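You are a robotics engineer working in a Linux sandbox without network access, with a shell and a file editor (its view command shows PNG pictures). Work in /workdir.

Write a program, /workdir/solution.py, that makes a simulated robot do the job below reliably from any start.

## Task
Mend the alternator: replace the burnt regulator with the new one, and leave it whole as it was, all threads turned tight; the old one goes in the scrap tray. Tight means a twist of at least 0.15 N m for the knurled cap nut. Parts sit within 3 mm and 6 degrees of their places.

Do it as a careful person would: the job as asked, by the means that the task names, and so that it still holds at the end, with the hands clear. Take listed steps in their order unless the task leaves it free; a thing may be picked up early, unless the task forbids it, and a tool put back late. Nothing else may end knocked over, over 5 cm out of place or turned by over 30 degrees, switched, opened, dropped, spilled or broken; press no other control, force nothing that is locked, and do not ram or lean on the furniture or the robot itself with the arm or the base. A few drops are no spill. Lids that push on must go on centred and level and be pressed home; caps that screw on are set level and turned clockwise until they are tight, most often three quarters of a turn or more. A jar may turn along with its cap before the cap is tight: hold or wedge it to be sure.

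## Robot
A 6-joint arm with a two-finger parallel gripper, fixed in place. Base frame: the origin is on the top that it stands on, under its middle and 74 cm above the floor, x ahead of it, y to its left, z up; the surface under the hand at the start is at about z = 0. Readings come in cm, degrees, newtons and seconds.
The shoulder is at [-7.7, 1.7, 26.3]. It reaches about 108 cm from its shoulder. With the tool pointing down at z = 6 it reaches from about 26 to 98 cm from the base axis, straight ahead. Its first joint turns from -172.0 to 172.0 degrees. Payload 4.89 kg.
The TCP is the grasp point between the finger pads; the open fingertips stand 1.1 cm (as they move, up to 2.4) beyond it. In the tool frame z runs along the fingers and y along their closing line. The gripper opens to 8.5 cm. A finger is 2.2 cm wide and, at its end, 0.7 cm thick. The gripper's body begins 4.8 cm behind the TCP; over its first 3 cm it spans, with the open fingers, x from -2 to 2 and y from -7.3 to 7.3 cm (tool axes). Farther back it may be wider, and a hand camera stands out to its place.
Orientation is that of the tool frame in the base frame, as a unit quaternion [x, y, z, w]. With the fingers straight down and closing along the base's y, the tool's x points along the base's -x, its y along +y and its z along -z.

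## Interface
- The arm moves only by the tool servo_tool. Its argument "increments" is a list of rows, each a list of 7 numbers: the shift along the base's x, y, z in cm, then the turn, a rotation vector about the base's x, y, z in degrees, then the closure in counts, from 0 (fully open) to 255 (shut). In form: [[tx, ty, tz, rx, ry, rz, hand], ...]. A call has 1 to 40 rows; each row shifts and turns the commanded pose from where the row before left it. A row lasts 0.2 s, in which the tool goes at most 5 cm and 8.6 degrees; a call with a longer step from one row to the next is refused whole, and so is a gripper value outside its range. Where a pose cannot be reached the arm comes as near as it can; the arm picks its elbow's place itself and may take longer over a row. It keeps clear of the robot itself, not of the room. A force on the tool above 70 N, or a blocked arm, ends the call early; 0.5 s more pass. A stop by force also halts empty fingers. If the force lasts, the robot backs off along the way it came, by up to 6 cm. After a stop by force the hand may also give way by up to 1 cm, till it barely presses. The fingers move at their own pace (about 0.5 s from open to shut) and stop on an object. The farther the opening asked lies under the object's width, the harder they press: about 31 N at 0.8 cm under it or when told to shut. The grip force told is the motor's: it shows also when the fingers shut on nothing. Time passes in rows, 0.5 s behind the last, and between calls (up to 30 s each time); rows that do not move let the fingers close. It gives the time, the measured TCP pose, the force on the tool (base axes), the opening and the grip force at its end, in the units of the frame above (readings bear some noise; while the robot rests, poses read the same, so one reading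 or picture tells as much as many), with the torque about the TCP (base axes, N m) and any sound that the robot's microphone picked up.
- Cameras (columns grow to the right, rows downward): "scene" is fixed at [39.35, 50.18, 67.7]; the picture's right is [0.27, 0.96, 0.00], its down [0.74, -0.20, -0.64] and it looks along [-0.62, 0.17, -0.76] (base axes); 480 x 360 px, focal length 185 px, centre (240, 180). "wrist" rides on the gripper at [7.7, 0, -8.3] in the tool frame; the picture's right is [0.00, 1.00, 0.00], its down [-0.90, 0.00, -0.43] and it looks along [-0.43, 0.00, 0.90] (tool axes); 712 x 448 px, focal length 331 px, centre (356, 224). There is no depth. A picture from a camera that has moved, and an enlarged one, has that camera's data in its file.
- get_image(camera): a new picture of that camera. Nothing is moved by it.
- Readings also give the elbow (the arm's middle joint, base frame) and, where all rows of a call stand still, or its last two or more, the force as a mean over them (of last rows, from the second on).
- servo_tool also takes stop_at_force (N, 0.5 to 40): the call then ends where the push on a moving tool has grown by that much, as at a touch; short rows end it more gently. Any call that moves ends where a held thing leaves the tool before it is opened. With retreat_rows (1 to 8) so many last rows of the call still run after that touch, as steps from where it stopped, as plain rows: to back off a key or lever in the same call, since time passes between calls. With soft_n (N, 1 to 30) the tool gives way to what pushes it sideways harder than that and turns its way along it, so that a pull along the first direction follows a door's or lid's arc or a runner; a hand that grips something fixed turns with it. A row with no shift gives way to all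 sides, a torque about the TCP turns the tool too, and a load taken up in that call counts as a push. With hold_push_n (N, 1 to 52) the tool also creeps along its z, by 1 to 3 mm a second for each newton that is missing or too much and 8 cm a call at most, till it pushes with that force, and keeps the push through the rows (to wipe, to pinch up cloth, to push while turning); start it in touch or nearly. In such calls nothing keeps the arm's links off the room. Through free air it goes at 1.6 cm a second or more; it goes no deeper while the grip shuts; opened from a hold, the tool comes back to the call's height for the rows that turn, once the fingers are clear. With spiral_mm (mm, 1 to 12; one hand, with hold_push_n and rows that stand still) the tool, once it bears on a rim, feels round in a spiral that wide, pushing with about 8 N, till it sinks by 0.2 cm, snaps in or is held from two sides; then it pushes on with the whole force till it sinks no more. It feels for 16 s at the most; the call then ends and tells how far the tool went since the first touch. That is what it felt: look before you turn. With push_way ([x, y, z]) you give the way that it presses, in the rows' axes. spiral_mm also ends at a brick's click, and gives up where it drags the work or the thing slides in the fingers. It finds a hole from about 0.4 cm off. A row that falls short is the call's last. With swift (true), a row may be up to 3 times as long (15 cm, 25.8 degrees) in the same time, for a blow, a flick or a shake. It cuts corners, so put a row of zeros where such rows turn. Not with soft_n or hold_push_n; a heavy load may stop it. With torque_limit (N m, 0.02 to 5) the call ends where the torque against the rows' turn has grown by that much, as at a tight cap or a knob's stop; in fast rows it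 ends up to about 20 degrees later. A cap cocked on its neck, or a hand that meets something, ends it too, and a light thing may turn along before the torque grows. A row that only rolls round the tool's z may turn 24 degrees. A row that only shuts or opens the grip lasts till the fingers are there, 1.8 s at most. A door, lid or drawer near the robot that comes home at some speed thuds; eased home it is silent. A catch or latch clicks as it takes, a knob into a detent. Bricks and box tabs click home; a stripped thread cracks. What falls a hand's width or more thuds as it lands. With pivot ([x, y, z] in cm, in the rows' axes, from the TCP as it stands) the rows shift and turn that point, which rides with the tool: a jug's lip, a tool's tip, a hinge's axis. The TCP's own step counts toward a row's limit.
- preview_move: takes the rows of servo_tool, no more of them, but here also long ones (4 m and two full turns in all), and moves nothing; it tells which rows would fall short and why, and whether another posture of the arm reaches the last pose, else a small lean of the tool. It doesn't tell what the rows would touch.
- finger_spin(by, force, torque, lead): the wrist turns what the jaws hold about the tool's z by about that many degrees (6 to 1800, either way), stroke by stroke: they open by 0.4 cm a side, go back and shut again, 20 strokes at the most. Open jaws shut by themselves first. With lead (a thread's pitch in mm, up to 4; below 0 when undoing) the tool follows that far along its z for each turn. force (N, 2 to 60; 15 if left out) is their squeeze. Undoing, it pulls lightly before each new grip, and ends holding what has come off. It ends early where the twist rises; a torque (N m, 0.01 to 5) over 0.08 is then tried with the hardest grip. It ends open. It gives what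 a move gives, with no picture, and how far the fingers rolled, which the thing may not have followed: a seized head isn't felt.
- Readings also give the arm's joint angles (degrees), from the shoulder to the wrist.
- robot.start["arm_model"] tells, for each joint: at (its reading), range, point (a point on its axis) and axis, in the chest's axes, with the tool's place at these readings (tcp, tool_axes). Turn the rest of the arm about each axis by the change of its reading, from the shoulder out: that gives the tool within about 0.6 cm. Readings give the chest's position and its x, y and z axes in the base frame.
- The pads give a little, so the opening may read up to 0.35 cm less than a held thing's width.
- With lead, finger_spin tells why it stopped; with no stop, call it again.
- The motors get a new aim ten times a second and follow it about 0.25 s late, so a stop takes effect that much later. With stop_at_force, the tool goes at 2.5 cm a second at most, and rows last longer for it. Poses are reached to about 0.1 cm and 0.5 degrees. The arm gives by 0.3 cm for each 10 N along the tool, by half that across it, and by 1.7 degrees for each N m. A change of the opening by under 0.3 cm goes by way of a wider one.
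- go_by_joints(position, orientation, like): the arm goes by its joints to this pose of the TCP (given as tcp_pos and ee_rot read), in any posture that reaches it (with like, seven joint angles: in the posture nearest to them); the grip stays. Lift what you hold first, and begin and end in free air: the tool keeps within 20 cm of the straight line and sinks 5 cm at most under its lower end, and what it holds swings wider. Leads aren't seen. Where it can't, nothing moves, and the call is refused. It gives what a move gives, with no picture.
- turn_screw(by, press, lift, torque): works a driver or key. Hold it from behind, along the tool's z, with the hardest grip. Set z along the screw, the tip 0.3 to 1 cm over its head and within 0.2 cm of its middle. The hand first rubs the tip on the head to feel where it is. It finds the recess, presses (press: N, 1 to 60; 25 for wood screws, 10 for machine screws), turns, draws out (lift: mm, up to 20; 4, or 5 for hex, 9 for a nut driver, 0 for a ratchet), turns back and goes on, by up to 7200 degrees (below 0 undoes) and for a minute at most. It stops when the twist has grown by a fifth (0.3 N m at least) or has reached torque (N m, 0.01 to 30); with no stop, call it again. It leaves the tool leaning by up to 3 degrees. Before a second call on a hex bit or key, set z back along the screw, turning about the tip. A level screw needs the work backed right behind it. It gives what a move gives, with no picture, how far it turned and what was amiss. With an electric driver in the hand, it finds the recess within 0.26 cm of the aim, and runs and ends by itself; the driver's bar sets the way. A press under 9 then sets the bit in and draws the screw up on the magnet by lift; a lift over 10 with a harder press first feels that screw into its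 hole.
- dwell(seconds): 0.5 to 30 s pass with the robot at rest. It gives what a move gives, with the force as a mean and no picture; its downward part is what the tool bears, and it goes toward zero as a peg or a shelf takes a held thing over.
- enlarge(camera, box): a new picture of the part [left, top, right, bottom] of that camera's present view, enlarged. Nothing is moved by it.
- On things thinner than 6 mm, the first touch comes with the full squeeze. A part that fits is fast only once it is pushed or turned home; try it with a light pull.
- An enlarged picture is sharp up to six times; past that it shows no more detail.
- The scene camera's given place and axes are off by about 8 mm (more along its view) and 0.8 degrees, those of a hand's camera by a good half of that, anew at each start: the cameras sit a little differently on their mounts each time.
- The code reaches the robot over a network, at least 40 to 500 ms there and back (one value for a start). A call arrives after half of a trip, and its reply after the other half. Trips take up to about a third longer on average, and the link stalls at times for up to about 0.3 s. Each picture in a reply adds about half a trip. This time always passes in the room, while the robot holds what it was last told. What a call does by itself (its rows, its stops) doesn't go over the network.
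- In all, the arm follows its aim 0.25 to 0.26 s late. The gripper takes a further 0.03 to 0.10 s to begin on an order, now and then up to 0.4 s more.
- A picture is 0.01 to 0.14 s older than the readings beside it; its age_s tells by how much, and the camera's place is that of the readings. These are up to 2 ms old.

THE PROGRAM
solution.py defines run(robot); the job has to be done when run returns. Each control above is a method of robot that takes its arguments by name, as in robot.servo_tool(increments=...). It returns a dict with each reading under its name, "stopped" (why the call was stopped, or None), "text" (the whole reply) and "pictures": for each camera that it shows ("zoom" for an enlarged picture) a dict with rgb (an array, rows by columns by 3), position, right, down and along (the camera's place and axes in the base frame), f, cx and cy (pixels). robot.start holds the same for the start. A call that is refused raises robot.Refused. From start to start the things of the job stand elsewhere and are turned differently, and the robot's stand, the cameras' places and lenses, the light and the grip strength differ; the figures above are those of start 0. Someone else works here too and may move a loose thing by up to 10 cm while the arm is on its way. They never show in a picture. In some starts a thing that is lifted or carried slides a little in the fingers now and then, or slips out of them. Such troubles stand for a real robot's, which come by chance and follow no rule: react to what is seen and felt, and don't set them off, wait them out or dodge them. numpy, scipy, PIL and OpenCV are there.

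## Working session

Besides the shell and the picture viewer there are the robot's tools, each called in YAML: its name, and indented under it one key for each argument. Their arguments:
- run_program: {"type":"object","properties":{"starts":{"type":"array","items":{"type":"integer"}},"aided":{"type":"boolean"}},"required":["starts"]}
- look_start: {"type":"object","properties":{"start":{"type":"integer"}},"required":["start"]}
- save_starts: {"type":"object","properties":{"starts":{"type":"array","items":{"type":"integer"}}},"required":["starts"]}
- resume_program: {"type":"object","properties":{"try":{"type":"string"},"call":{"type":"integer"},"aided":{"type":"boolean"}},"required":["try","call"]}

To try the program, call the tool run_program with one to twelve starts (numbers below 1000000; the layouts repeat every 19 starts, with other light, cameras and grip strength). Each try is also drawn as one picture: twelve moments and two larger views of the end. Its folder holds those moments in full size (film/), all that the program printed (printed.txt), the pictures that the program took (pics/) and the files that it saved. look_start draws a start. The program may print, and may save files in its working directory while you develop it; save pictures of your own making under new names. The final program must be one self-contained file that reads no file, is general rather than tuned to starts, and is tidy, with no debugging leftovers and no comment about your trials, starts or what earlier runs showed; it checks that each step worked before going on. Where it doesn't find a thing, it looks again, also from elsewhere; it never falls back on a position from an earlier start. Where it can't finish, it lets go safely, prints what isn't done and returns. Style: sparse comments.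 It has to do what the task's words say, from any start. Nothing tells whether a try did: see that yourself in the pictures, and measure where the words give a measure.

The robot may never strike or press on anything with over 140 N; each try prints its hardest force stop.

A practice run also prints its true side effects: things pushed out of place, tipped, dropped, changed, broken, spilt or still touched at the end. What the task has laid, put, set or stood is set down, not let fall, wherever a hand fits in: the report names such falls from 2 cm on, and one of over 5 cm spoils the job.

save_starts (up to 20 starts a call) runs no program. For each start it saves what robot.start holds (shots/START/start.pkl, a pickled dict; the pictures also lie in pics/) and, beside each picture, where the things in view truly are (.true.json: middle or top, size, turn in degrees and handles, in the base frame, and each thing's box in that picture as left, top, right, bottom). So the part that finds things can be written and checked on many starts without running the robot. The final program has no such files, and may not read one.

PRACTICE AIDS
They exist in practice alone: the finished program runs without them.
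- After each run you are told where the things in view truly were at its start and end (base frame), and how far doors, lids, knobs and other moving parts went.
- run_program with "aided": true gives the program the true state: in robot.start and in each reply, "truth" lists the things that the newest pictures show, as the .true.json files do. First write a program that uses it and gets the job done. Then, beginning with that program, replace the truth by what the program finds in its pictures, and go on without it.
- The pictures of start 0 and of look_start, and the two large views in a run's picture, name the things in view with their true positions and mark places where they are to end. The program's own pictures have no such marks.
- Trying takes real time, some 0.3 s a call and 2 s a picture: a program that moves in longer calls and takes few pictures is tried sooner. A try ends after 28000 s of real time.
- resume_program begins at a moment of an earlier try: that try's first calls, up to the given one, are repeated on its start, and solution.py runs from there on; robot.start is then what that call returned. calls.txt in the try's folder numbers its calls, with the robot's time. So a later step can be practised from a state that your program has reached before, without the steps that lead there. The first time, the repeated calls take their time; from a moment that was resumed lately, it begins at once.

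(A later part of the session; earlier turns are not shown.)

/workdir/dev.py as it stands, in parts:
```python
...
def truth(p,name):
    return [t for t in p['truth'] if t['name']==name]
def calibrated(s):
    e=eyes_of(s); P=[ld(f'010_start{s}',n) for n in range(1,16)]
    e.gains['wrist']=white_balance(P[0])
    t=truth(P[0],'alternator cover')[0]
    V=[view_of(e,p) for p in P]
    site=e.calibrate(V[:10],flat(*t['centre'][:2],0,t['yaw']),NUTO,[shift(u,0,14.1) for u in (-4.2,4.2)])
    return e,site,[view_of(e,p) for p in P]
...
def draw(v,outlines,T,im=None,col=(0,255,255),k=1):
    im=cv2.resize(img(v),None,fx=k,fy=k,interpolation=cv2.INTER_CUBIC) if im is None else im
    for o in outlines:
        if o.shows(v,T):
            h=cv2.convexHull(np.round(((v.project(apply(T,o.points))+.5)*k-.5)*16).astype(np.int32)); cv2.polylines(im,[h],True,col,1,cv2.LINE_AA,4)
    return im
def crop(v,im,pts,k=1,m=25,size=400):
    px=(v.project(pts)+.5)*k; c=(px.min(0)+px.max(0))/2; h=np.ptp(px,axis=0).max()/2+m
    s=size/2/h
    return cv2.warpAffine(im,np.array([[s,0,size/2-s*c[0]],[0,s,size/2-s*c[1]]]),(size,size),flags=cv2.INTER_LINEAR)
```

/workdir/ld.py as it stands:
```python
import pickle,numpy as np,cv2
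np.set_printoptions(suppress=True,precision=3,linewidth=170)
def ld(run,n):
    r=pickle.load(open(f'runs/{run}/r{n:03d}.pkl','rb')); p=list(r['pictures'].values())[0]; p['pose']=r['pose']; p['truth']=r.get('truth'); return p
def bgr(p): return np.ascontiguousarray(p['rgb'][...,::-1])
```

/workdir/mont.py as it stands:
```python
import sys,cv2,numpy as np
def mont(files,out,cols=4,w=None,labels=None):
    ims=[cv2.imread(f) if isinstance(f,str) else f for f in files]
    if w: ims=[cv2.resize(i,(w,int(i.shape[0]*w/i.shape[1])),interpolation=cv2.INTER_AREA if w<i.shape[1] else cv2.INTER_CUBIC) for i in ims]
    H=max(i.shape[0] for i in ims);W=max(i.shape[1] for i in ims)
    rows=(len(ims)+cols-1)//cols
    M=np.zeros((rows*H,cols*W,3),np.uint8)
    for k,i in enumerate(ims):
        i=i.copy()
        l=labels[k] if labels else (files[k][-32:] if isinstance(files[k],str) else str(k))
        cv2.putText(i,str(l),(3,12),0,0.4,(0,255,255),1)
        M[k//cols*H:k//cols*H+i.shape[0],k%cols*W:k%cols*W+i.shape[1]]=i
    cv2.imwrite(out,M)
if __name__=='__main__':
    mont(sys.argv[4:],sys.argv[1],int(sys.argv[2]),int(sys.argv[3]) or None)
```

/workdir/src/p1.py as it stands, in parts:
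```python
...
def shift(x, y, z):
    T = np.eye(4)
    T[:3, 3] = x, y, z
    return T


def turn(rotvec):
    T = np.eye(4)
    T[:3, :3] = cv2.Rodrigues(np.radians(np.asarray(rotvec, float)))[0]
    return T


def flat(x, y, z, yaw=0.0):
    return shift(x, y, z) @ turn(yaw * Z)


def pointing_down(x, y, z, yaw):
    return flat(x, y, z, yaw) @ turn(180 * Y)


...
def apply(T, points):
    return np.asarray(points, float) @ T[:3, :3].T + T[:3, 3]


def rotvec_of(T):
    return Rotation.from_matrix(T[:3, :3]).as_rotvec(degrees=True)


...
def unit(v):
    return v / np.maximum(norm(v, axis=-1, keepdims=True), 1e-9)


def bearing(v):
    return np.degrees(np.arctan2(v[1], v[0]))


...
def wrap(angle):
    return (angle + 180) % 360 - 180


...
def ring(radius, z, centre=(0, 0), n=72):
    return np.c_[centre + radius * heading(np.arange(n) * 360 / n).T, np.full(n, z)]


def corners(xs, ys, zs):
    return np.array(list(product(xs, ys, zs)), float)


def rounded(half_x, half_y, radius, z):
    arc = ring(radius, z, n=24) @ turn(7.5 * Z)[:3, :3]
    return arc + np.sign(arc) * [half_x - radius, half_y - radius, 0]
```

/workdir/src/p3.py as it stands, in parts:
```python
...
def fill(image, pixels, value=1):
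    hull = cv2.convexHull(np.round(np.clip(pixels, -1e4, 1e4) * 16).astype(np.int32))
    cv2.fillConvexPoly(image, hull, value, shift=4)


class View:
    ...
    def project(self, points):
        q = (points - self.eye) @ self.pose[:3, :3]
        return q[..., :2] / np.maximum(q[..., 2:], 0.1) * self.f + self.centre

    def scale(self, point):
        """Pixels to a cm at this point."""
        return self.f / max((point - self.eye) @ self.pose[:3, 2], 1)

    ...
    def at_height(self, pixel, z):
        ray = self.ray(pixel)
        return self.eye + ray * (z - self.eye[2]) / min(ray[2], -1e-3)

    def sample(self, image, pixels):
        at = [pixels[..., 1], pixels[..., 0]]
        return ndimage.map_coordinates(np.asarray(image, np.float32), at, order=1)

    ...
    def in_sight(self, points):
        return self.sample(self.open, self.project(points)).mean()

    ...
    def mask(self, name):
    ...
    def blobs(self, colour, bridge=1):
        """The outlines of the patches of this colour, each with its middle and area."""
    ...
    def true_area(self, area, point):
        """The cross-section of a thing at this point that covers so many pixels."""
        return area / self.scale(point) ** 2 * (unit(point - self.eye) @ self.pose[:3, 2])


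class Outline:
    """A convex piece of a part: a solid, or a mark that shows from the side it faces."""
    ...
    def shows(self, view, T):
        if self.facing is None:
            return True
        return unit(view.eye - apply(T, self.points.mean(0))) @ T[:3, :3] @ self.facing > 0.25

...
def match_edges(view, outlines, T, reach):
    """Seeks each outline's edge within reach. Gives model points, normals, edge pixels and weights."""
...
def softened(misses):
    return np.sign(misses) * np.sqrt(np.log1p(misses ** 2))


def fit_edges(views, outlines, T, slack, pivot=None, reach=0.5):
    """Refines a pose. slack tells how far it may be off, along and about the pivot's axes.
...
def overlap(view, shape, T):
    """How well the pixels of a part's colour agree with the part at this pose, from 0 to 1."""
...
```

View /workdir/tmp/m.png

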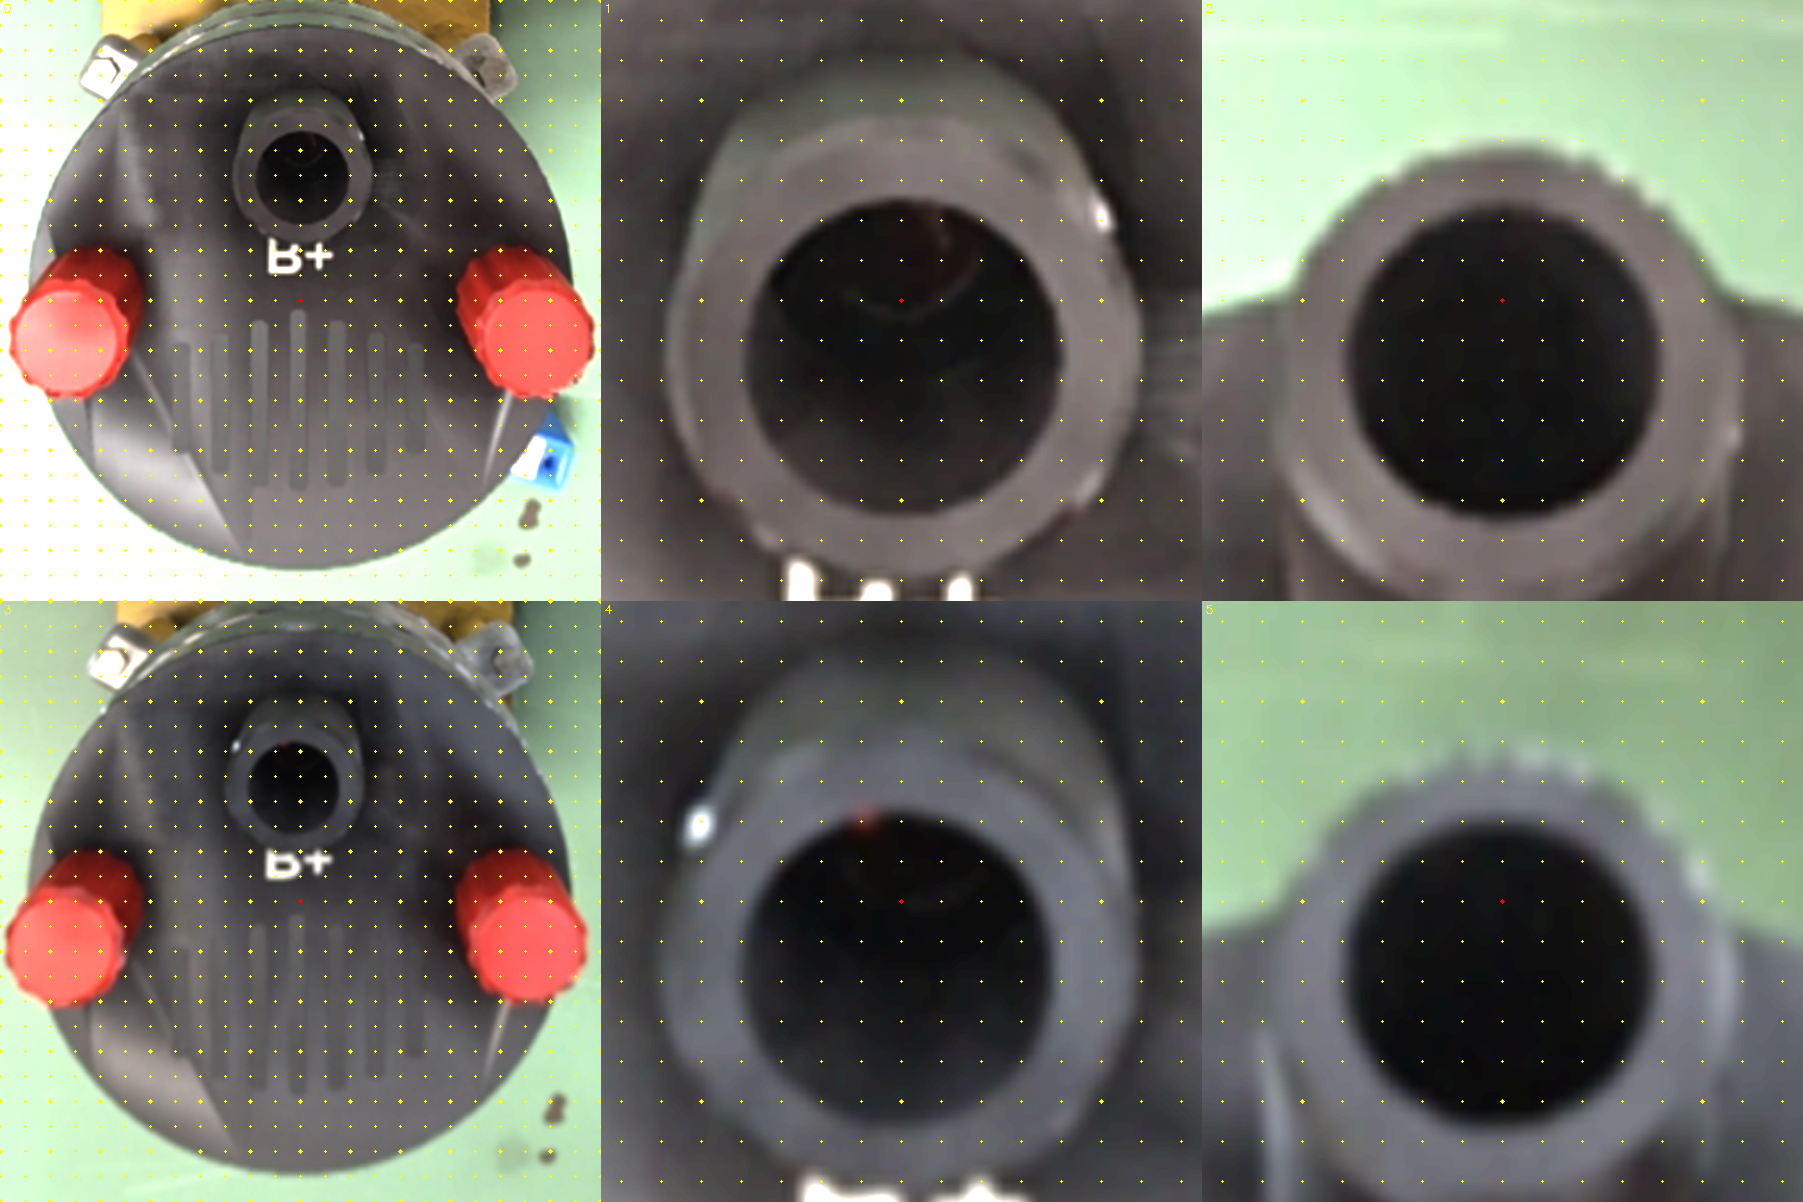

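```bash
cd /workdir && cat > t2.py <<'EOF'
from dev import *
def reg(colour):
    return [Outline(np.r_[rounded(2.2,0.8,0.25,0),rounded(2.2,0.8,0.25,2.2)],colour),
            Outline(corners((-0.6,0.6),(0.8,1.25),(0.6,2.0)),colour),
            Outline(corners((-1,1),(-0.65,0.65),(2.2,)),'white',Z)]
ims=[]
for s in (0,4,5,6,12,18):
    e,site,V=calibrated(s)
    t=[t for t in V[12].p['truth'] if t['name']=='regulator']
    t=(truth(V[14].p,'regulator') or t)[0]
    T0=flat(*t['centre'][:2],0,t['yaw'])@shift(0,-0.4,0)
    O=reg('blue')
    t0=time.time()
    T,sup=fit_edges([V[14]],O,T0,np.array([.5,.5,.01,.1,.1,8]))
    print(s,(inv(T0)@T)[:3,3],rotvec_of(inv(T0)@T),sup,time.time()-t0)
    if s==4: continue
    v=V[14]; ims.append(crop(v,draw(v,O,T,k=2),apply(T,O[0].points),2,60,600))
    v=V[8] if s==0 else V[12]; ims.append(crop(v,draw(v,O,T,k=6),apply(T,O[0].points),6,60,600))
mont(ims[:6],'tmp/m.png',3)
EOF
python3 t2.py
```

```text
0 [0.062 0.072 0.001] [-0.07   0.01   0.331] 0.7100591715976331 0.03680419921875
4 [0. 0. 0.] [ 0.  0. -0.] 0.0 0.008851051330566406
5 [0.031 0.107 0.006] [-0.066 -0.005  0.04 ] 0.6790123456790124 0.03879380226135254
6 [0.031 0.077 0.003] [ 0.015 -0.    -0.126] 0.6876971608832808 0.03530716896057129
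12 [-0.077  0.033  0.003] [ 0.014 -0.002 -0.056] 0.6871165644171779 0.03713631629943848
18 [0.044 0.045 0.003] [0.013 0.002 0.516] 0.6886792452830188 0.036173105239868164
```

View /workdir/tmp/m.png

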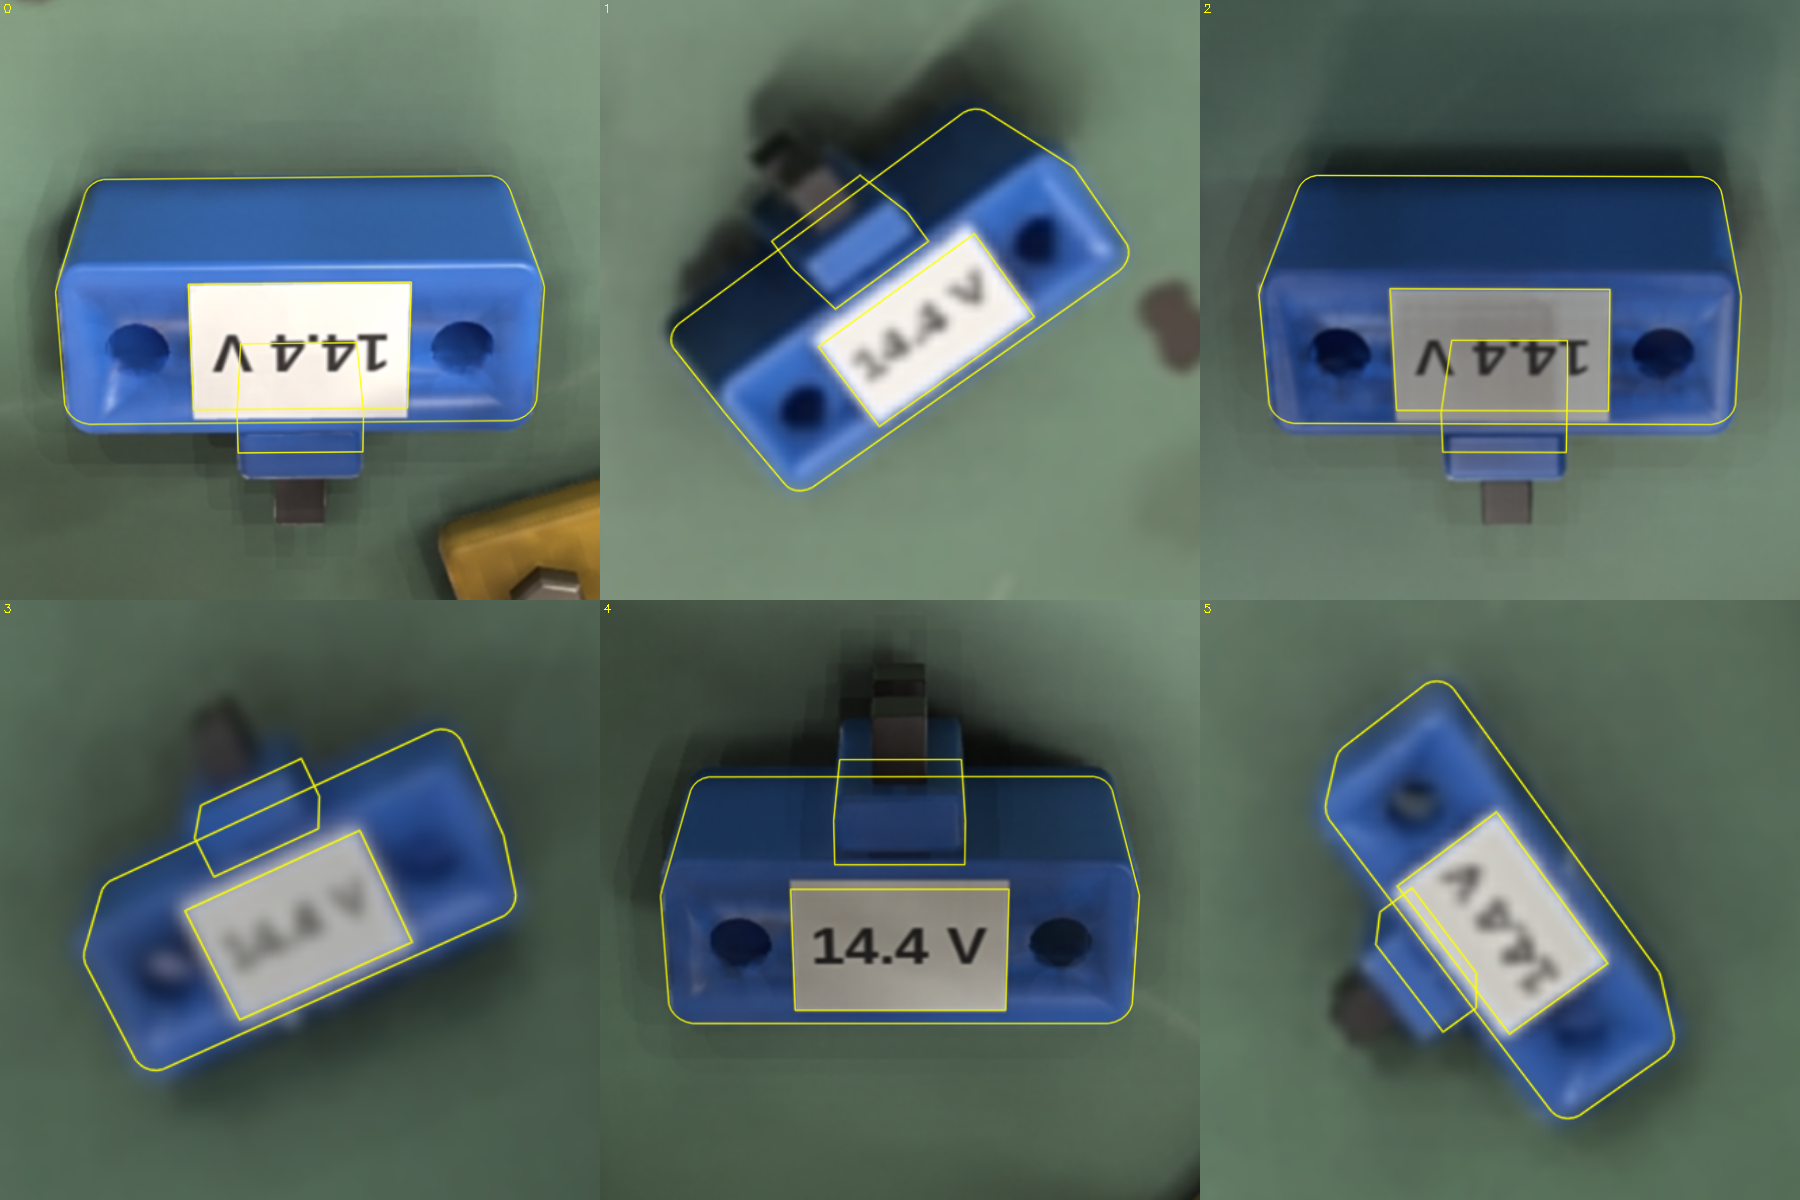

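```bash
cd /workdir && cat > t3.py <<'EOF'
from dev import *
def reg(d,colour='blue'):
    hx,hy,r,c,bx,by,bz0,bz1,lx,ly,hr,hu=d
    return [Outline(np.r_[rounded(hx-c,hy-c,r-c,0),rounded(hx,hy,r,c),rounded(hx,hy,r,2.2-c),rounded(hx-c,hy-c,r-c,2.2)],colour),
            Outline(corners((-bx,bx),(0.8,by),(bz0,bz1)),colour),
            Outline(corners((-lx,lx),(-ly,ly),(2.2,)),'white',Z),
            Outline(ring(hr,2.2,(hu,0),24),'dark',Z),Outline(ring(hr,2.2,(-hu,0),24),'dark',Z)]
def fitdims(make,d,obs,slack,iters=4,reach=0.12):
    d=np.array(d,float); d0=d.copy()
    for it in range(iters):
        O=make(d)
        for ob in obs: ob[1],ob[2]=fit_edges(ob[0],O,ob[1],slack,reach=0.25)
        M=[]
        for vs,T,_ in obs:
            for v in vs:
                for k,o in enumerate(O):
                    for q in O: q.weight=float(q is o)
                    if o.shows(v,T): M.append((v,T,k,match_edges(v,O,T,reach)))
        def cost(x):
            O=make(x); out=[(x-d0)*3]
            for v,T,k,m in M:
                if len(m[0])==0: continue
                px=v.project(apply(T,O[k].points)); s=(px@m[1].T).max(0)-(m[2]*m[1]).sum(1)
                out.append(softened(s/(0.3+0.02*v.scale(T[:3,3])))*m[3])
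            return np.concatenate(out)
        d=least_squares(cost,d,diff_step=1e-3).x
        print(d,[round(o[2],2) for o in obs])
    return d
if __name__=='__main__':
  obs=[]
  for s in (0,5,6,12,18):
    e,site,V=calibrated(s)
    t=truth(V[14].p,'regulator')[0]
    obs.append([[V[14]],flat(*t['centre'][:2],0,t['yaw'])@shift(0,-0.35,0),0])
  fitdims(reg,[2.2,.85,.25,.08,.6,1.55,.2,2.0,1,.7,.28,1.5],obs,np.array([.5,.5,.03,.1,.1,8]))
  def cov(d):
    r0,r1,c,tv,br,tr=d
    return [Outline(np.r_[ring(r0,0),ring(r1,3.1-c),ring(r1-c,3.1)],'dark'),
            Outline(np.r_[ring(1.2,3.1,(0,tv)),ring(1.2,5.1,(0,tv)),ring(tr,5.3,(0,tv))],'dark'),
            Outline(ring(br,5.3,(0,tv)),'dark',Z)]
  obs=[]
  for s in (0,4,5,6,12,18):
    e,site,V=calibrated(s)
    obs.append([[V[k] for k in (3,4,5,7,8)],site@shift(0,0,11),0])
  T0=[o[1].copy() for o in obs]
  fitdims(cov,[5.45,5.4,.1,3.1,.78,1.05],obs,np.array([.02,.02,.02,.1,.1,.2]))
  for o,T in zip(obs,T0): print((inv(T)@o[1])[:3,3],rotvec_of(inv(T)@o[1]))
EOF
python3 t3.py
```

```text
[2.189 0.891 0.251 0.06  0.587 1.433 0.071 2.11  1.001 0.701 0.282 1.49 ] [np.float64(0.9), np.float64(0.87), np.float64(0.93), np.float64(0.9), np.float64(0.9)]
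[2.189 0.894 0.249 0.061 0.588 1.436 0.084 2.09  1.001 0.702 0.284 1.491] [np.float64(1.0), np.float64(0.98), np.float64(0.97), np.float64(0.96), np.float64(0.96)]
[2.189 0.896 0.251 0.064 0.588 1.436 0.085 2.087 1.001 0.702 0.284 1.491] [np.float64(0.99), np.float64(0.98), np.float64(0.96), np.float64(0.96), np.float64(0.96)]
[2.189 0.897 0.252 0.065 0.588 1.438 0.089 2.083 1.001 0.702 0.285 1.491] [np.float64(0.99), np.float64(0.98), np.float64(0.96), np.float64(0.96), np.float64(0.96)]
[5.487 5.474 0.14  3.11  0.786 1.009] [np.float64(0.61), np.float64(0.66), np.float64(0.74), np.float64(0.63), np.float64(0.64), np.float64(0.63)]
[5.494 5.482 0.132 3.091 0.788 1.016] [np.float64(0.82), np.float64(0.77), np.float64(0.86), np.float64(0.85), np.float64(0.82), np.float64(0.83)]
[5.493 5.482 0.12  3.081 0.787 1.038] [np.float64(0.84), np.float64(0.78), np.float64(0.86), np.float64(0.85), np.float64(0.83), np.float64(0.83)]
[5.492 5.482 0.108 3.077 0.786 1.053] [np.float64(0.85), np.float64(0.79), np.float64(0.88), np.float64(0.86), np.float64(0.83), np.float64(0.83)]
[-0.001 -0.007  0.034] [-0.276  0.118  0.024]
[-0.005 -0.013  0.011] [-0.277 -0.028 -0.053]
[-0.002 -0.007  0.028] [-0.12  -0.027  0.143]
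[0.006 0.002 0.05 ] [-0.17   0.127 -0.056]
[-0.009 -0.002  0.037] [-0.124  0.122 -0.074]
[-0.004 -0.003  0.027] [-0.116 -0.051 -0.032]
```

```bash
cd /workdir && grep -l spiral runs/*/solution.py; for r in 008 009 011; do echo == $r; sed -n '/^def run/,$p' runs/${r}_start3/solution.py | head -50; done; cut -c1-330 runs/011_start3/printed.txt | head -40
```

```text
== 008
def run(robot):
    a=A(robot,0)
    R=tool_R(0)
    a.grip(3.6)
    a.go([13,47,21],tool_R(90))
    a.go([3.9,33,19],R)
    a.go([3.9,32.96,5.7],R)
    a.grip(0)
    a.go([3.9,33,19],R)
    a.go([5,36,22.5],R)
    a.go([13.2,47,22.5],R)
    a.pic([176,150,536,448],names=['cover'])
    for dx,dy in ((0,0),(0.1,0),(0.2,0),(0,0.15),(0,0.3),(-0.2,0),(0,0)):
        a.go([13.2+dx,47+dy,21],R)
        a.go([13.2+dx,47+dy,16.3],R,v=0.15,stop_at_force=5,tag='ins %s %s'%(dx,dy))
        a.pic([176,150,536,448],names=['cover'])
    a.grip(3.6)
    a.go([13.2,47,21],R)
    a.pic(names=['cover'])
    a.go([30,36.2,21],R)
    a.go([30,36.2,2.7],R)
    a.grip(0)
    a.go([30,36.2,21],R)
    a.go([16.5,42.8,21],tool_R(90))
    a.pic([236,170,476,370],names=['nut'])
    for dx,dy in ((0,0),(0.1,0),(0.2,0),(0,0.15),(0,0.3),(0,0)):
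        a.go([16.5+dx,42.8+dy,18.5])
        a.go([16.5+dx,42.8+dy,16.5],v=0.1,stop_at_force=4,tag='ins %s %s'%(dx,dy))
        a.pic([236,170,476,370],names=['nut'])
    for i in range(4):
        a.spin(by=1800,lead=1.0,force=25,torque=0.22)
        a.pic([236,170,476,370],names=['nut'])
        if a.r['stopped']: break
== 009
def run(robot):
    a=A(robot,0)
    R=tool_R(0)
    a.grip(3.6)
    a.go([13,47,21],tool_R(90))
    for k in range(3):
        a.grip(3.6)
        a.go([5,33,19],R)
        t=[t for t in a.pic(names=['cover'])['truth'] if 'cover' in t['name']][0]
        c=np.array(t['centre']); 
        a.go([c[0]-3.3,c[1],10],R)
        a.go([c[0]-3.3,c[1],5.7],R)
        a.grip(0)
        a.go([3.9,33,19],R)
        a.go([5,36,22.5],R)
        if a.r['gripper_width']>1: break
    a.go([13.2,47,22.5],R)
    a.pic([176,150,536,448],names=['cover'])
    for dx,dy in ((0,0),(0.1,0),(0.2,0),(0,0.15),(0,0.3),(-0.2,0),(0,0)):
        a.go([13.2+dx,47+dy,21],R)
        a.go([13.2+dx,47+dy,16.3],R,v=0.15,stop_at_force=5,tag='ins %s %s'%(dx,dy))
        a.pic([176,150,536,448],names=['cover'])
    a.grip(3.6)
    a.go([13.2,47,21],R)
    a.pic(names=['cover'])
    a.go([30,36.2,21],R)
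    a.go([30,36.2,2.7],R)
    a.grip(0)
    a.go([30,36.2,21],R)
    a.go([16.5,42.8,21],tool_R(90))
    a.pic([236,170,476,370],names=['nut'])
    for dx,dy in ((0,0),(0.1,0),(0.2,0),(0,0.15),(-0.15,0),(0,0)):
        a.go([16.5+dx,42.8+dy,18.5])
        a.go([16.5+dx,42.8+dy,16.5],v=0.1,stop_at_force=4,tag='ins %s %s'%(dx,dy))
        a.pic([236,170,476,370],names=['nut'])
    for i in range(4):
        a.spin(by=1800,lead=1.0,force=25,torque=0.22)
        a.pic([236,170,476,370],names=['nut'])
        if a.r['stopped']: break
== 011
def run(robot):
    a=A(robot,0)
    for rows in ([[0,0,10,0,0,0,150]],[[0,0,10,0,0,0,150],[-12.5,-12,0,0,0,0,150]],[[0,0,10,0,0,0,150],[0,80,0,0,0,0,150]]):
        r=robot.preview_move(increments=rows); print({k:v for k,v in r.items() if k not in('truth',)})
    a.grip(0)
    def nut():
        return [(t['yaw'],t['centre'][2]) for t in robot.get_image(camera='wrist')['truth'] if 'nut' in t['name'] and t['centre'][2]>10]
    for i in range(14):
        r=robot.servo_tool(increments=[[0,0,0,0,0,-1.0 if i<6 else -4,255]]*2+[[0]*6+[255]]*2)
        print(i,r['joint angles'][6],r['ft_torque'],r['gripper_width'],r.get('heard'),r.get('mean force'),nut())
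    print(r['text'])
{'stopped': None, 'text': 'every row is in reach', 'every row is in reach': '', 'pictures': {}}
{'stopped': None, 'text': "would fall short: row 2 (row 2: the arm would meet the robot's body; short by 7.6 cm and 0.0 degrees; no clear posture reaches the last pose from here; it does with the tool turned by [0.0, -15.0, 0.0] degrees about the base axes)", 'would fall short': "row 2 (row 2: the arm would meet the robot's body
{'stopped': None, 'text': 'would fall short: row 2 (row 2: joint 3 at its end (1 is at the shoulder); short by 35.6 cm and 0.0 degrees; no clear posture reaches the last pose from here)', 'would fall short': 'row 2 (row 2: joint 3 at its end (1 is at the shoulder); short by 35.6 cm and 0.0 degrees; no clear posture reaches the l
grip 803.5 [16.52, 42.9, 18.06] [-90.8  -0.2  -1.6] F [0.2, -0.9, 1.1] Tz -0.01 w 2.17 30.7 q7 149.9 ['mean force: [0.01, 0.06, 0.77]']
0 151.7 [-0.03, 0.0, -0.02] 2.17 None [0.03, -0.35, 2.8] [(-169.0, 16.1)]
1 153.8 [0.0, -0.04, 0.01] 2.17 None [0.26, 0.36, 2.88] [(-171.0, 16.1)]
2 156.1 [0.01, -0.03, -0.01] 2.17 None [0.07, 0.22, 0.41] [(-174.0, 16.1)]
3 158.0 [-0.06, -0.01, 0.02] 2.17 None [0.01, -0.28, 2.58] [(-176.0, 16.1)]
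4 159.9 [-0.03, 0.02, 0.02] 2.17 None [0.24, 0.24, 2.97] [(-177.0, 16.1)]
5 162.0 [-0.07, 0.01, 0.01] 2.17 None [0.04, -0.28, 3.08] [(-180.0, 16.1)]
6 169.5 [-0.02, -0.03, 0.02] 2.17 None [0.23, -0.12, 3.09] [(173.0, 16.1)]
7 175.2 [-0.02, 0.0, -0.03] 2.17 None [-0.42, -0.01, 0.69] [(167.0, 16.1)]
8 175.4 [-0.01, 0.01, 0.02] 2.17 None None [(166.0, 16.1)]
9 175.3 [-0.03, 0.07, -0.01] 2.17 None None [(166.0, 16.1)]
10 175.4 [-0.01, 0.02, -0.01] 2.17 None None [(166.0, 16.1)]
11 175.4 [-0.02, 0.01, 0.03] 2.17 None None [(166.0, 16.1)]
12 175.5 [-0.01, -0.01, 0.0] 2.17 None None [(165.0, 16.1)]
13 175.3 [0.0, 0.01, 0.01] 2.17 None None [(165.0, 16.1)]
time: 831.4
tcp_pos: [17.04, 42.54, 18.06]
ee_rot: [0.858, 0.514, -0.014, 0.0]
wrist_force: [0.6, -0.4, 1.6]
ft_torque: [0.0, 0.01, 0.01]
gripper_width: 2.17
grip_force: 30.8
joint angles: [57.3, 4.3, 0.0, 127.5, 130.4, 89.3, 175.3]
elbow: [6.99, 2.99, 68.37]
out of reach, approached as far as the arm can: row 1 (row 1: joint 6 at its end (1 is at the shoulder); short by 0.1 cm and 4.0 degrees)
joints allow a turn about the tool's z of: [0.0, -350.0]
chest position: [0.01, 0.0, 26.31]
chest axes: [[1.0, 0.0, 0.0], [0.0, 1.0, 0.0], [0.0, 0.0, 1.0]]
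```

```bash
cd /workdir && cat > src/p4.py <<'EOF'
# ---------------------------------------------------------------- the parts

# The alternator's frame: x along its studs, y toward the B+ tube, z up from the bench.
STUDS = (-4.2, 4.2)
TUBE = (0, 3.1)
BODY_RADIUS, BODY_TOP, COVER_TOP, THREAD_START = 5.6, 11.0, 14.1, 14.7
REGULATOR_SEAT = shift(0, -2.9, BODY_TOP)
COVER_SEAT = shift(0, 0, BODY_TOP)
NUT_SEATS = [shift(x, 0, COVER_TOP) for x in STUDS]
TRAY_FLOOR = 0.4
RESTING = np.array([1, 1, 0.03, 0.2, 0.2, 15])


class Part:
    """A loose thing. Its frame lies under its middle; pose is where it was last known."""
    round = False
    least_support = 0.6

    def __init__(self, name, colour, outlines, handle=None, width=None, yaws=()):
        self.name, self.colour, self.outlines, self.width = name, colour, outlines, width
        self.grasps = [pointing_down(*handle, yaw) for yaw in yaws]
        self.hull = np.concatenate([o.points for o in outlines if o.facing is None])
        self.middle = (outlines[0].points.min(0) + outlines[0].points.max(0)) / 2
        self.radius = norm(self.hull[:, :2], axis=1).max()
        self.pose = None

    @property
    def centre(self):
        return apply(self.pose, self.middle)

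    def surroundings(self, T):
        return apply(T, self.hull + 1.2 * unit(self.hull - self.middle))

    def sightings(self, view, floor):
        """The poses at which this view shows such a part. floor tells the height of what is under a pixel."""
        found = []
        for guesses in self.guesses(view, floor):
            T, support = max((fit_edges([view], self.outlines, T, RESTING) for T in guesses), key=lambda fit: fit[1])
            if support > self.least_support and view.in_sight(apply(T, self.hull)) > 0.6:
                found.append(T)
        return found


class SmallPart(Part):
    def guesses(self, view, floor):
        for _, pixel, area in view.blobs(self.colour, bridge=round(view.f / 160)):
            z = floor(view, pixel) + self.middle[2]
            point = view.at_height(pixel, z)
            if self.areas[0] < view.true_area(area, point) < self.areas[1]:
                poses = [flat(*point, yaw) @ shift(*-self.middle) for yaw in range(0, 1 if self.round else 180, 10)]
                best = max(poses, key=lambda T: overlap(view, self, T))
                if overlap(view, self, best) > 0.4:
                    yield [best] if self.round else [best, best @ turn(180 * Z)]


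class Nut(SmallPart):
    round = True
    areas = 2.5, 8

    def __init__(self):
        body = Outline(np.r_[ring(1.06, 0), ring(1.06, 1.47), ring(0.95, 1.6)], "red")
        super().__init__("cap nut", "red", [body], (0, 0, 2.65), 2.2, range(0, 360, 30))


class Regulator(SmallPart):
    areas = 5, 20

    def __init__(self, name, colour):
        body = np.concatenate([rounded(2.19 - c, 0.9 - c, 0.25 - c, z) for c, z in ((0.06, 0), (0, 0.06), (0, 2.14), (0.06, 2.2))])
        outlines = [Outline(body, colour), Outline(corners((-0.59, 0.59), (0.8, 1.44), (0.09, 2.08)), colour),
                    Outline(corners((-1, 1), (-0.7, 0.7), (2.2,)), "white", Z, weight=float(colour == "blue"))]
        outlines += [Outline(ring(0.285, 2.2, (x, 0), 24), "dark", Z) for x in (-1.5, 1.5)]
        super().__init__(name, colour, outlines, (0, 0, 2.6), 4.4, (90, -90))


class WidePart(Part):
    def patches(self, view, yaws):
        """Poses on the bench at which the part's top covers a grey patch with none around it."""
        cell, top = 0.4, 2 * self.middle[2]
        axis = np.arange(-50, 50, cell)
        ground = np.dstack(np.meshgrid(axis + view.eye[0], axis + view.eye[1], top))
        pixels = view.project(ground)
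        grey, bench = (view.sample(view.mask(name), pixels) for name in ("grey", "bench"))
        scores = []
        for yaw in yaws:
            inside = np.zeros((51, 51), np.uint8)
            fill(inside, apply(turn(yaw * Z), self.hull)[:, :2] / cell + 25)
            around = cv2.dilate(inside, cv2.getStructuringElement(cv2.MORPH_ELLIPSE, (9, 9))) - inside
            inside, around = inside / inside.sum(), around / around.sum()
            scores.append(cv2.filter2D(grey, -1, inside - around / 2) + cv2.filter2D(bench, -1, around / 2) - 0.5)
        best = np.max(scores, axis=0)
        peaks = np.argwhere((best == ndimage.maximum_filter(best, 21)) & (best > 0.4))
        return [flat(*ground[i, j, :2], 0, yaws[np.argmax([s[i, j] for s in scores])]) for i, j in peaks]


class Tray(WidePart):
    def __init__(self):
        rim = rounded(6, 5, 1, 2.8)
        outlines = [Outline(np.r_[rounded(6, 5, 1, 0), rim], "grey", weight=0), Outline(rim, "grey", Z)]
        super().__init__("scrap tray", "grey", outlines)

    def guesses(self, view, floor):
        return [[fit_edges([view], self.outlines, T, RESTING, reach=1)[0]] for T in self.patches(view, range(0, 180, 10))]


class Cover(WidePart):
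    def __init__(self):
        outlines = [Outline(np.r_[ring(5.49, 0), ring(5.48, 2.98), ring(5.37, 3.1)], "dark"),
                    Outline(np.r_[ring(1.2, 3.1, TUBE), ring(1.2, 5.1, TUBE), ring(1.03, 5.3, TUBE)], "dark"),
                    Outline(ring(0.787, 5.3, TUBE), "dark", Z, weight=1.5)]
        outlines += [Outline(ring(0.35, 3.1, (x, 0), 24), "dark", Z) for x in STUDS]
        super().__init__("cover", "grey", outlines, (*TUBE, 5.75), 2.4, (0, 180))

    @staticmethod
    def bore_contrast(view, T):
        lip, bore = (np.median(view.sample(view.g, view.project(apply(T, ring(r, 5.3, TUBE, 24))))) for r in (0.95, 0.55))
        lettering = view.sample(view.g, view.project(apply(T, ring(0.35, 3.1, (-0.2, 0.9), 24)))).max()
        return (lip - bore) / (lip + 5) + lettering / 400

    def guesses(self, view, floor):
        for T in self.patches(view, [0]):
            T = fit_edges([view], self.outlines[:1], T, RESTING * [1, 1, 1, 1, 1, 0], reach=1)[0]
            yield [max((T @ turn(yaw * Z) for yaw in range(0, 360, 4)), key=lambda U: self.bore_contrast(view, U))]


EOF
cat > t4.py <<'EOF'
from dev import *
fl=lambda v,p:0
ims=[]
for s in (0,4,5,6,12,18):
    e,site,V=calibrated(s)
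    for part,name in ((Tray(),'scrap tray'),(Regulator('n','blue'),'regulator'),(Cover(),'x'),(Nut(),'x'),(Regulator('o','brown'),'x')):
        out=[];t0=time.time()
        part.least_support=0.0
        for k,v in enumerate(V):
            t=truth(v.p,name)
            for T in part.sightings(v,fl):
                sup=fit_edges([v],part.outlines,T,RESTING,reach=.1)[1]
                err=norm(apply(T,[0,.3*(name=='regulator'),0])[:2]-t[0]['centre'][:2]) if t else 99
                out.append('%d:%.2f/%.1f/%.0f'%(k,sup,err,wrap(bearing(T[:,0])-t[0]['yaw']) if t else 0))
                if name=='scrap tray' and k in (10,11): ims.append(crop(v,draw(v,part.outlines,T,k=2),apply(T,part.hull),2))
        print(s,part.name,*out,'t=%.1f'%(time.time()-t0))
mont(ims,'tmp/m.png',4)
EOF
python3 t4.py
```

```text
0 scrap tray 0:0.15/27.5/41 0:0.53/19.2/31 0:0.47/1.9/-0 1:0.51/20.0/-60 1:0.71/1.1/-0 2:0.22/77.5/-44 2:0.30/56.3/106 2:0.17/33.1/-7 2:0.51/18.6/31 2:0.91/0.1/0 3:0.16/34.0/-10 4:0.19/41.5/4 4:0.36/24.3/-59 4:0.54/18.2/31 7:0.15/33.4/11 8:0.16/41.5/32 9:0.17/31.5/61 9:1.00/0.2/-0 10:1.00/0.1/-0 11:1.00/0.0/-0 12:0.90/0.1/-1 t=4.2
0 n 0:0.85/0.1/-0 1:0.91/0.0/0 2:0.90/0.1/0 5:0.67/0.6/179 8:0.93/0.1/0 9:0.85/0.1/0 12:0.93/0.1/1 13:0.99/0.1/0 14:0.99/0.1/0 t=0.7
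0 cover 0:0.16/99.0/0 0:0.39/99.0/0 1:0.30/99.0/0 2:0.29/99.0/0 2:0.24/99.0/0 2:0.29/99.0/0 9:0.31/99.0/0 9:0.26/99.0/0 10:0.32/99.0/0 11:0.29/99.0/0 12:0.26/99.0/0 t=1.5
0 cap nut 0:0.24/99.0/0 2:0.40/99.0/0 t=0.1
0 o 1:0.14/99.0/0 1:0.24/99.0/0 7:0.55/99.0/0 8:0.45/99.0/0 10:0.47/99.0/0 10:0.21/99.0/0 t=0.7
4 scrap tray 0:0.94/0.2/-180 0:0.52/41.1/-108 0:0.20/26.8/-159 1:0.57/0.9/-180 2:0.49/40.4/-108 2:0.19/34.3/151 2:0.28/60.0/-107 3:0.26/44.1/-108 3:0.16/36.8/-157 4:0.20/43.1/151 5:0.19/23.8/161 7:0.67/2.9/91 7:0.14/28.0/143 8:0.14/39.4/174 9:0.44/30.5/169 9:0.94/0.0/-180 9:0.14/30.0/-171 9:0.37/69.5/168 10:1.00/0.1/-180 11:0.99/0.1/-180 12:0.58/1.5/-180 t=4.1
4 n 0:0.77/0.1/-1 1:0.75/0.1/-1 1:0.37/55.6/30 2:0.89/0.1/-1 3:0.91/0.1/-1 4:0.93/0.1/-0 7:0.92/0.1/-0 8:0.93/0.1/-0 9:0.87/0.1/-0 12:0.84/0.1/-1 13:0.94/0.0/-1 t=0.8
4 cover 0:0.25/99.0/0 1:0.30/99.0/0 2:0.31/99.0/0 2:0.23/99.0/0 5:0.34/99.0/0 7:0.34/99.0/0 9:0.30/99.0/0 9:0.21/99.0/0 10:0.28/99.0/0 11:0.30/99.0/0 t=1.3
4 cap nut 0:0.56/99.0/0 1:0.32/99.0/0 12:0.33/99.0/0 t=0.2
4 o 8:0.26/99.0/0 10:0.20/99.0/0 t=0.4
5 scrap tray 0:0.18/19.3/-14 0:0.45/29.8/-74 0:0.49/24.7/-74 0:0.71/1.5/0 1:0.45/24.1/-72 1:0.70/0.6/0 2:0.28/51.5/101 2:0.20/27.2/3 2:0.49/23.8/-74 2:0.75/0.2/0 3:0.51/2.6/90 4:0.19/35.0/-2 5:0.52/29.5/16 7:0.13/26.8/-7 7:0.66/1.7/0 8:0.14/35.8/23 9:0.13/25.2/-3 9:0.98/0.2/0 10:0.99/0.1/0 11:0.94/0.1/0 12:0.94/0.0/0 t=3.9
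5 n 0:0.78/0.1/1 1:0.78/0.1/0 5:0.81/0.1/-0 7:0.87/0.1/0 8:0.92/0.1/-0 9:0.85/0.0/1 10:0.91/0.0/0 11:0.95/0.0/0 12:0.84/0.0/0 13:1.00/0.1/0 14:0.97/0.1/0 t=0.9
5 cover 0:0.38/99.0/0 1:0.34/99.0/0 2:0.27/99.0/0 3:0.36/99.0/0 5:0.16/99.0/0 7:0.30/99.0/0 9:0.27/99.0/0 9:0.30/99.0/0 10:0.33/99.0/0 11:0.29/99.0/0 12:0.27/99.0/0 t=1.4
5 cap nut 1:0.52/99.0/0 10:0.52/99.0/0 t=0.1
5 o 1:0.29/99.0/0 7:0.47/99.0/0 8:0.47/99.0/0 t=0.5
6 scrap tray 0:0.30/15.4/60 0:0.48/1.1/-180 0:0.51/25.5/129 1:0.75/0.1/180 2:0.81/0.1/180 2:0.48/50.1/33 2:0.15/18.5/48 2:0.49/24.9/129 2:0.31/42.2/118 3:0.54/1.4/180 3:0.20/20.3/-178 4:0.89/0.1/-180 4:0.22/26.2/-164 5:0.12/14.3/-163 5:0.54/24.1/39 7:0.18/24.9/-173 7:0.68/0.3/-180 8:0.16/31.7/48 9:0.22/22.0/-164 9:0.41/50.2/33 9:0.76/0.1/-180 10:1.00/0.1/-180 11:1.00/0.0/-180 12:0.86/0.1/-180 t=4.2
6 n 0:0.88/0.0/-0 1:0.78/0.0/-0 2:0.76/0.0/-0 3:0.92/0.0/-0 4:0.84/0.0/-0 7:0.93/0.1/0 8:0.95/0.0/-0 9:0.92/0.0/0 10:0.96/0.1/0 11:0.96/0.0/0 12:0.77/0.0/-0 13:0.98/0.0/0 14:0.96/0.0/-0 t=1.0
6 cover 0:0.39/99.0/0 1:0.28/99.0/0 2:0.30/99.0/0 2:0.30/99.0/0 3:0.38/99.0/0 4:0.31/99.0/0 7:0.33/99.0/0 9:0.35/99.0/0 9:0.33/99.0/0 10:0.27/99.0/0 11:0.28/99.0/0 12:0.38/99.0/0 t=1.6
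6 cap nut 0:0.52/99.0/0 1:0.42/99.0/0 2:0.24/99.0/0 t=0.2
6 o 5:0.31/99.0/0 8:0.28/99.0/0 t=0.4
12 scrap tray 0:0.19/99.0/0 0:0.49/99.0/0 0:0.39/99.0/0 1:0.47/1.1/0 1:0.46/37.3/43 1:0.53/33.4/52 1:0.49/36.8/53 2:0.16/99.0/0 2:0.57/99.0/0 2:0.30/99.0/0 2:0.30/99.0/0 3:0.20/34.9/-71 4:0.18/43.9/-53 7:0.14/31.9/-68 8:0.14/43.8/-23 9:0.18/99.0/0 9:0.82/99.0/0 10:1.00/0.1/0 10:0.42/35.2/52 11:1.00/0.0/0 12:0.50/1.3/0 t=4.2
12 n 0:0.83/0.1/0 1:0.81/0.0/-0 1:0.34/63.8/-162 2:0.89/0.1/0 3:0.92/0.1/-0 4:0.89/0.1/-0 7:0.93/0.1/0 9:0.91/0.2/0 12:0.87/0.0/-0 13:0.97/0.1/0 14:0.96/0.1/-0 t=0.9
12 cover 0:0.34/99.0/0 1:0.26/99.0/0 1:0.26/99.0/0 2:0.38/99.0/0 2:0.38/99.0/0 9:0.24/99.0/0 9:0.26/99.0/0 10:0.29/99.0/0 11:0.26/99.0/0 12:0.34/99.0/0 t=1.4
12 cap nut 1:0.40/99.0/0 t=0.1
12 o 3:0.16/99.0/0 4:0.35/99.0/0 5:0.33/99.0/0 7:0.12/99.0/0 t=0.7
18 scrap tray 0:0.19/15.9/-105 0:0.49/21.2/125 0:0.44/27.2/125 0:0.79/0.1/-180 1:0.52/21.0/124 1:0.93/0.2/-180 2:0.30/41.5/-58 2:0.18/18.4/-97 2:0.69/20.5/124 2:0.99/0.1/-180 3:0.67/41.8/-149 3:0.19/19.2/-177 3:0.97/0.2/-180 4:0.16/26.8/-161 4:0.95/0.1/-180 7:0.15/23.2/-173 7:0.67/0.2/-180 8:0.11/30.8/-134 9:0.18/20.0/-159 9:0.86/0.1/-180 10:0.38/20.8/127 10:1.00/0.1/-180 11:0.97/0.0/-180 12:1.00/0.0/-180 t=4.1
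18 n 0:0.88/0.1/-0 1:0.87/0.2/0 2:0.87/0.1/0 3:0.91/0.1/-0 5:0.89/0.2/-0 7:0.94/0.1/0 9:0.92/0.2/1 10:0.90/0.1/1 12:0.84/0.1/0 13:0.97/0.0/0 14:0.96/0.0/0 t=0.8
18 cover 0:0.38/99.0/0 1:0.36/99.0/0 2:0.24/99.0/0 2:0.35/99.0/0 3:0.19/99.0/0 3:0.33/99.0/0 4:0.24/99.0/0 4:0.24/99.0/0 7:0.25/99.0/0 9:0.28/99.0/0 9:0.26/99.0/0 10:0.33/99.0/0 11:0.24/99.0/0 12:0.27/99.0/0 t=1.8
18 cap nut 0:0.36/99.0/0 1:0.52/99.0/0 t=0.1
18 o 1:0.49/99.0/0 3:0.22/99.0/0 5:0.25/99.0/0 8:0.45/99.0/0 t=0.6
```

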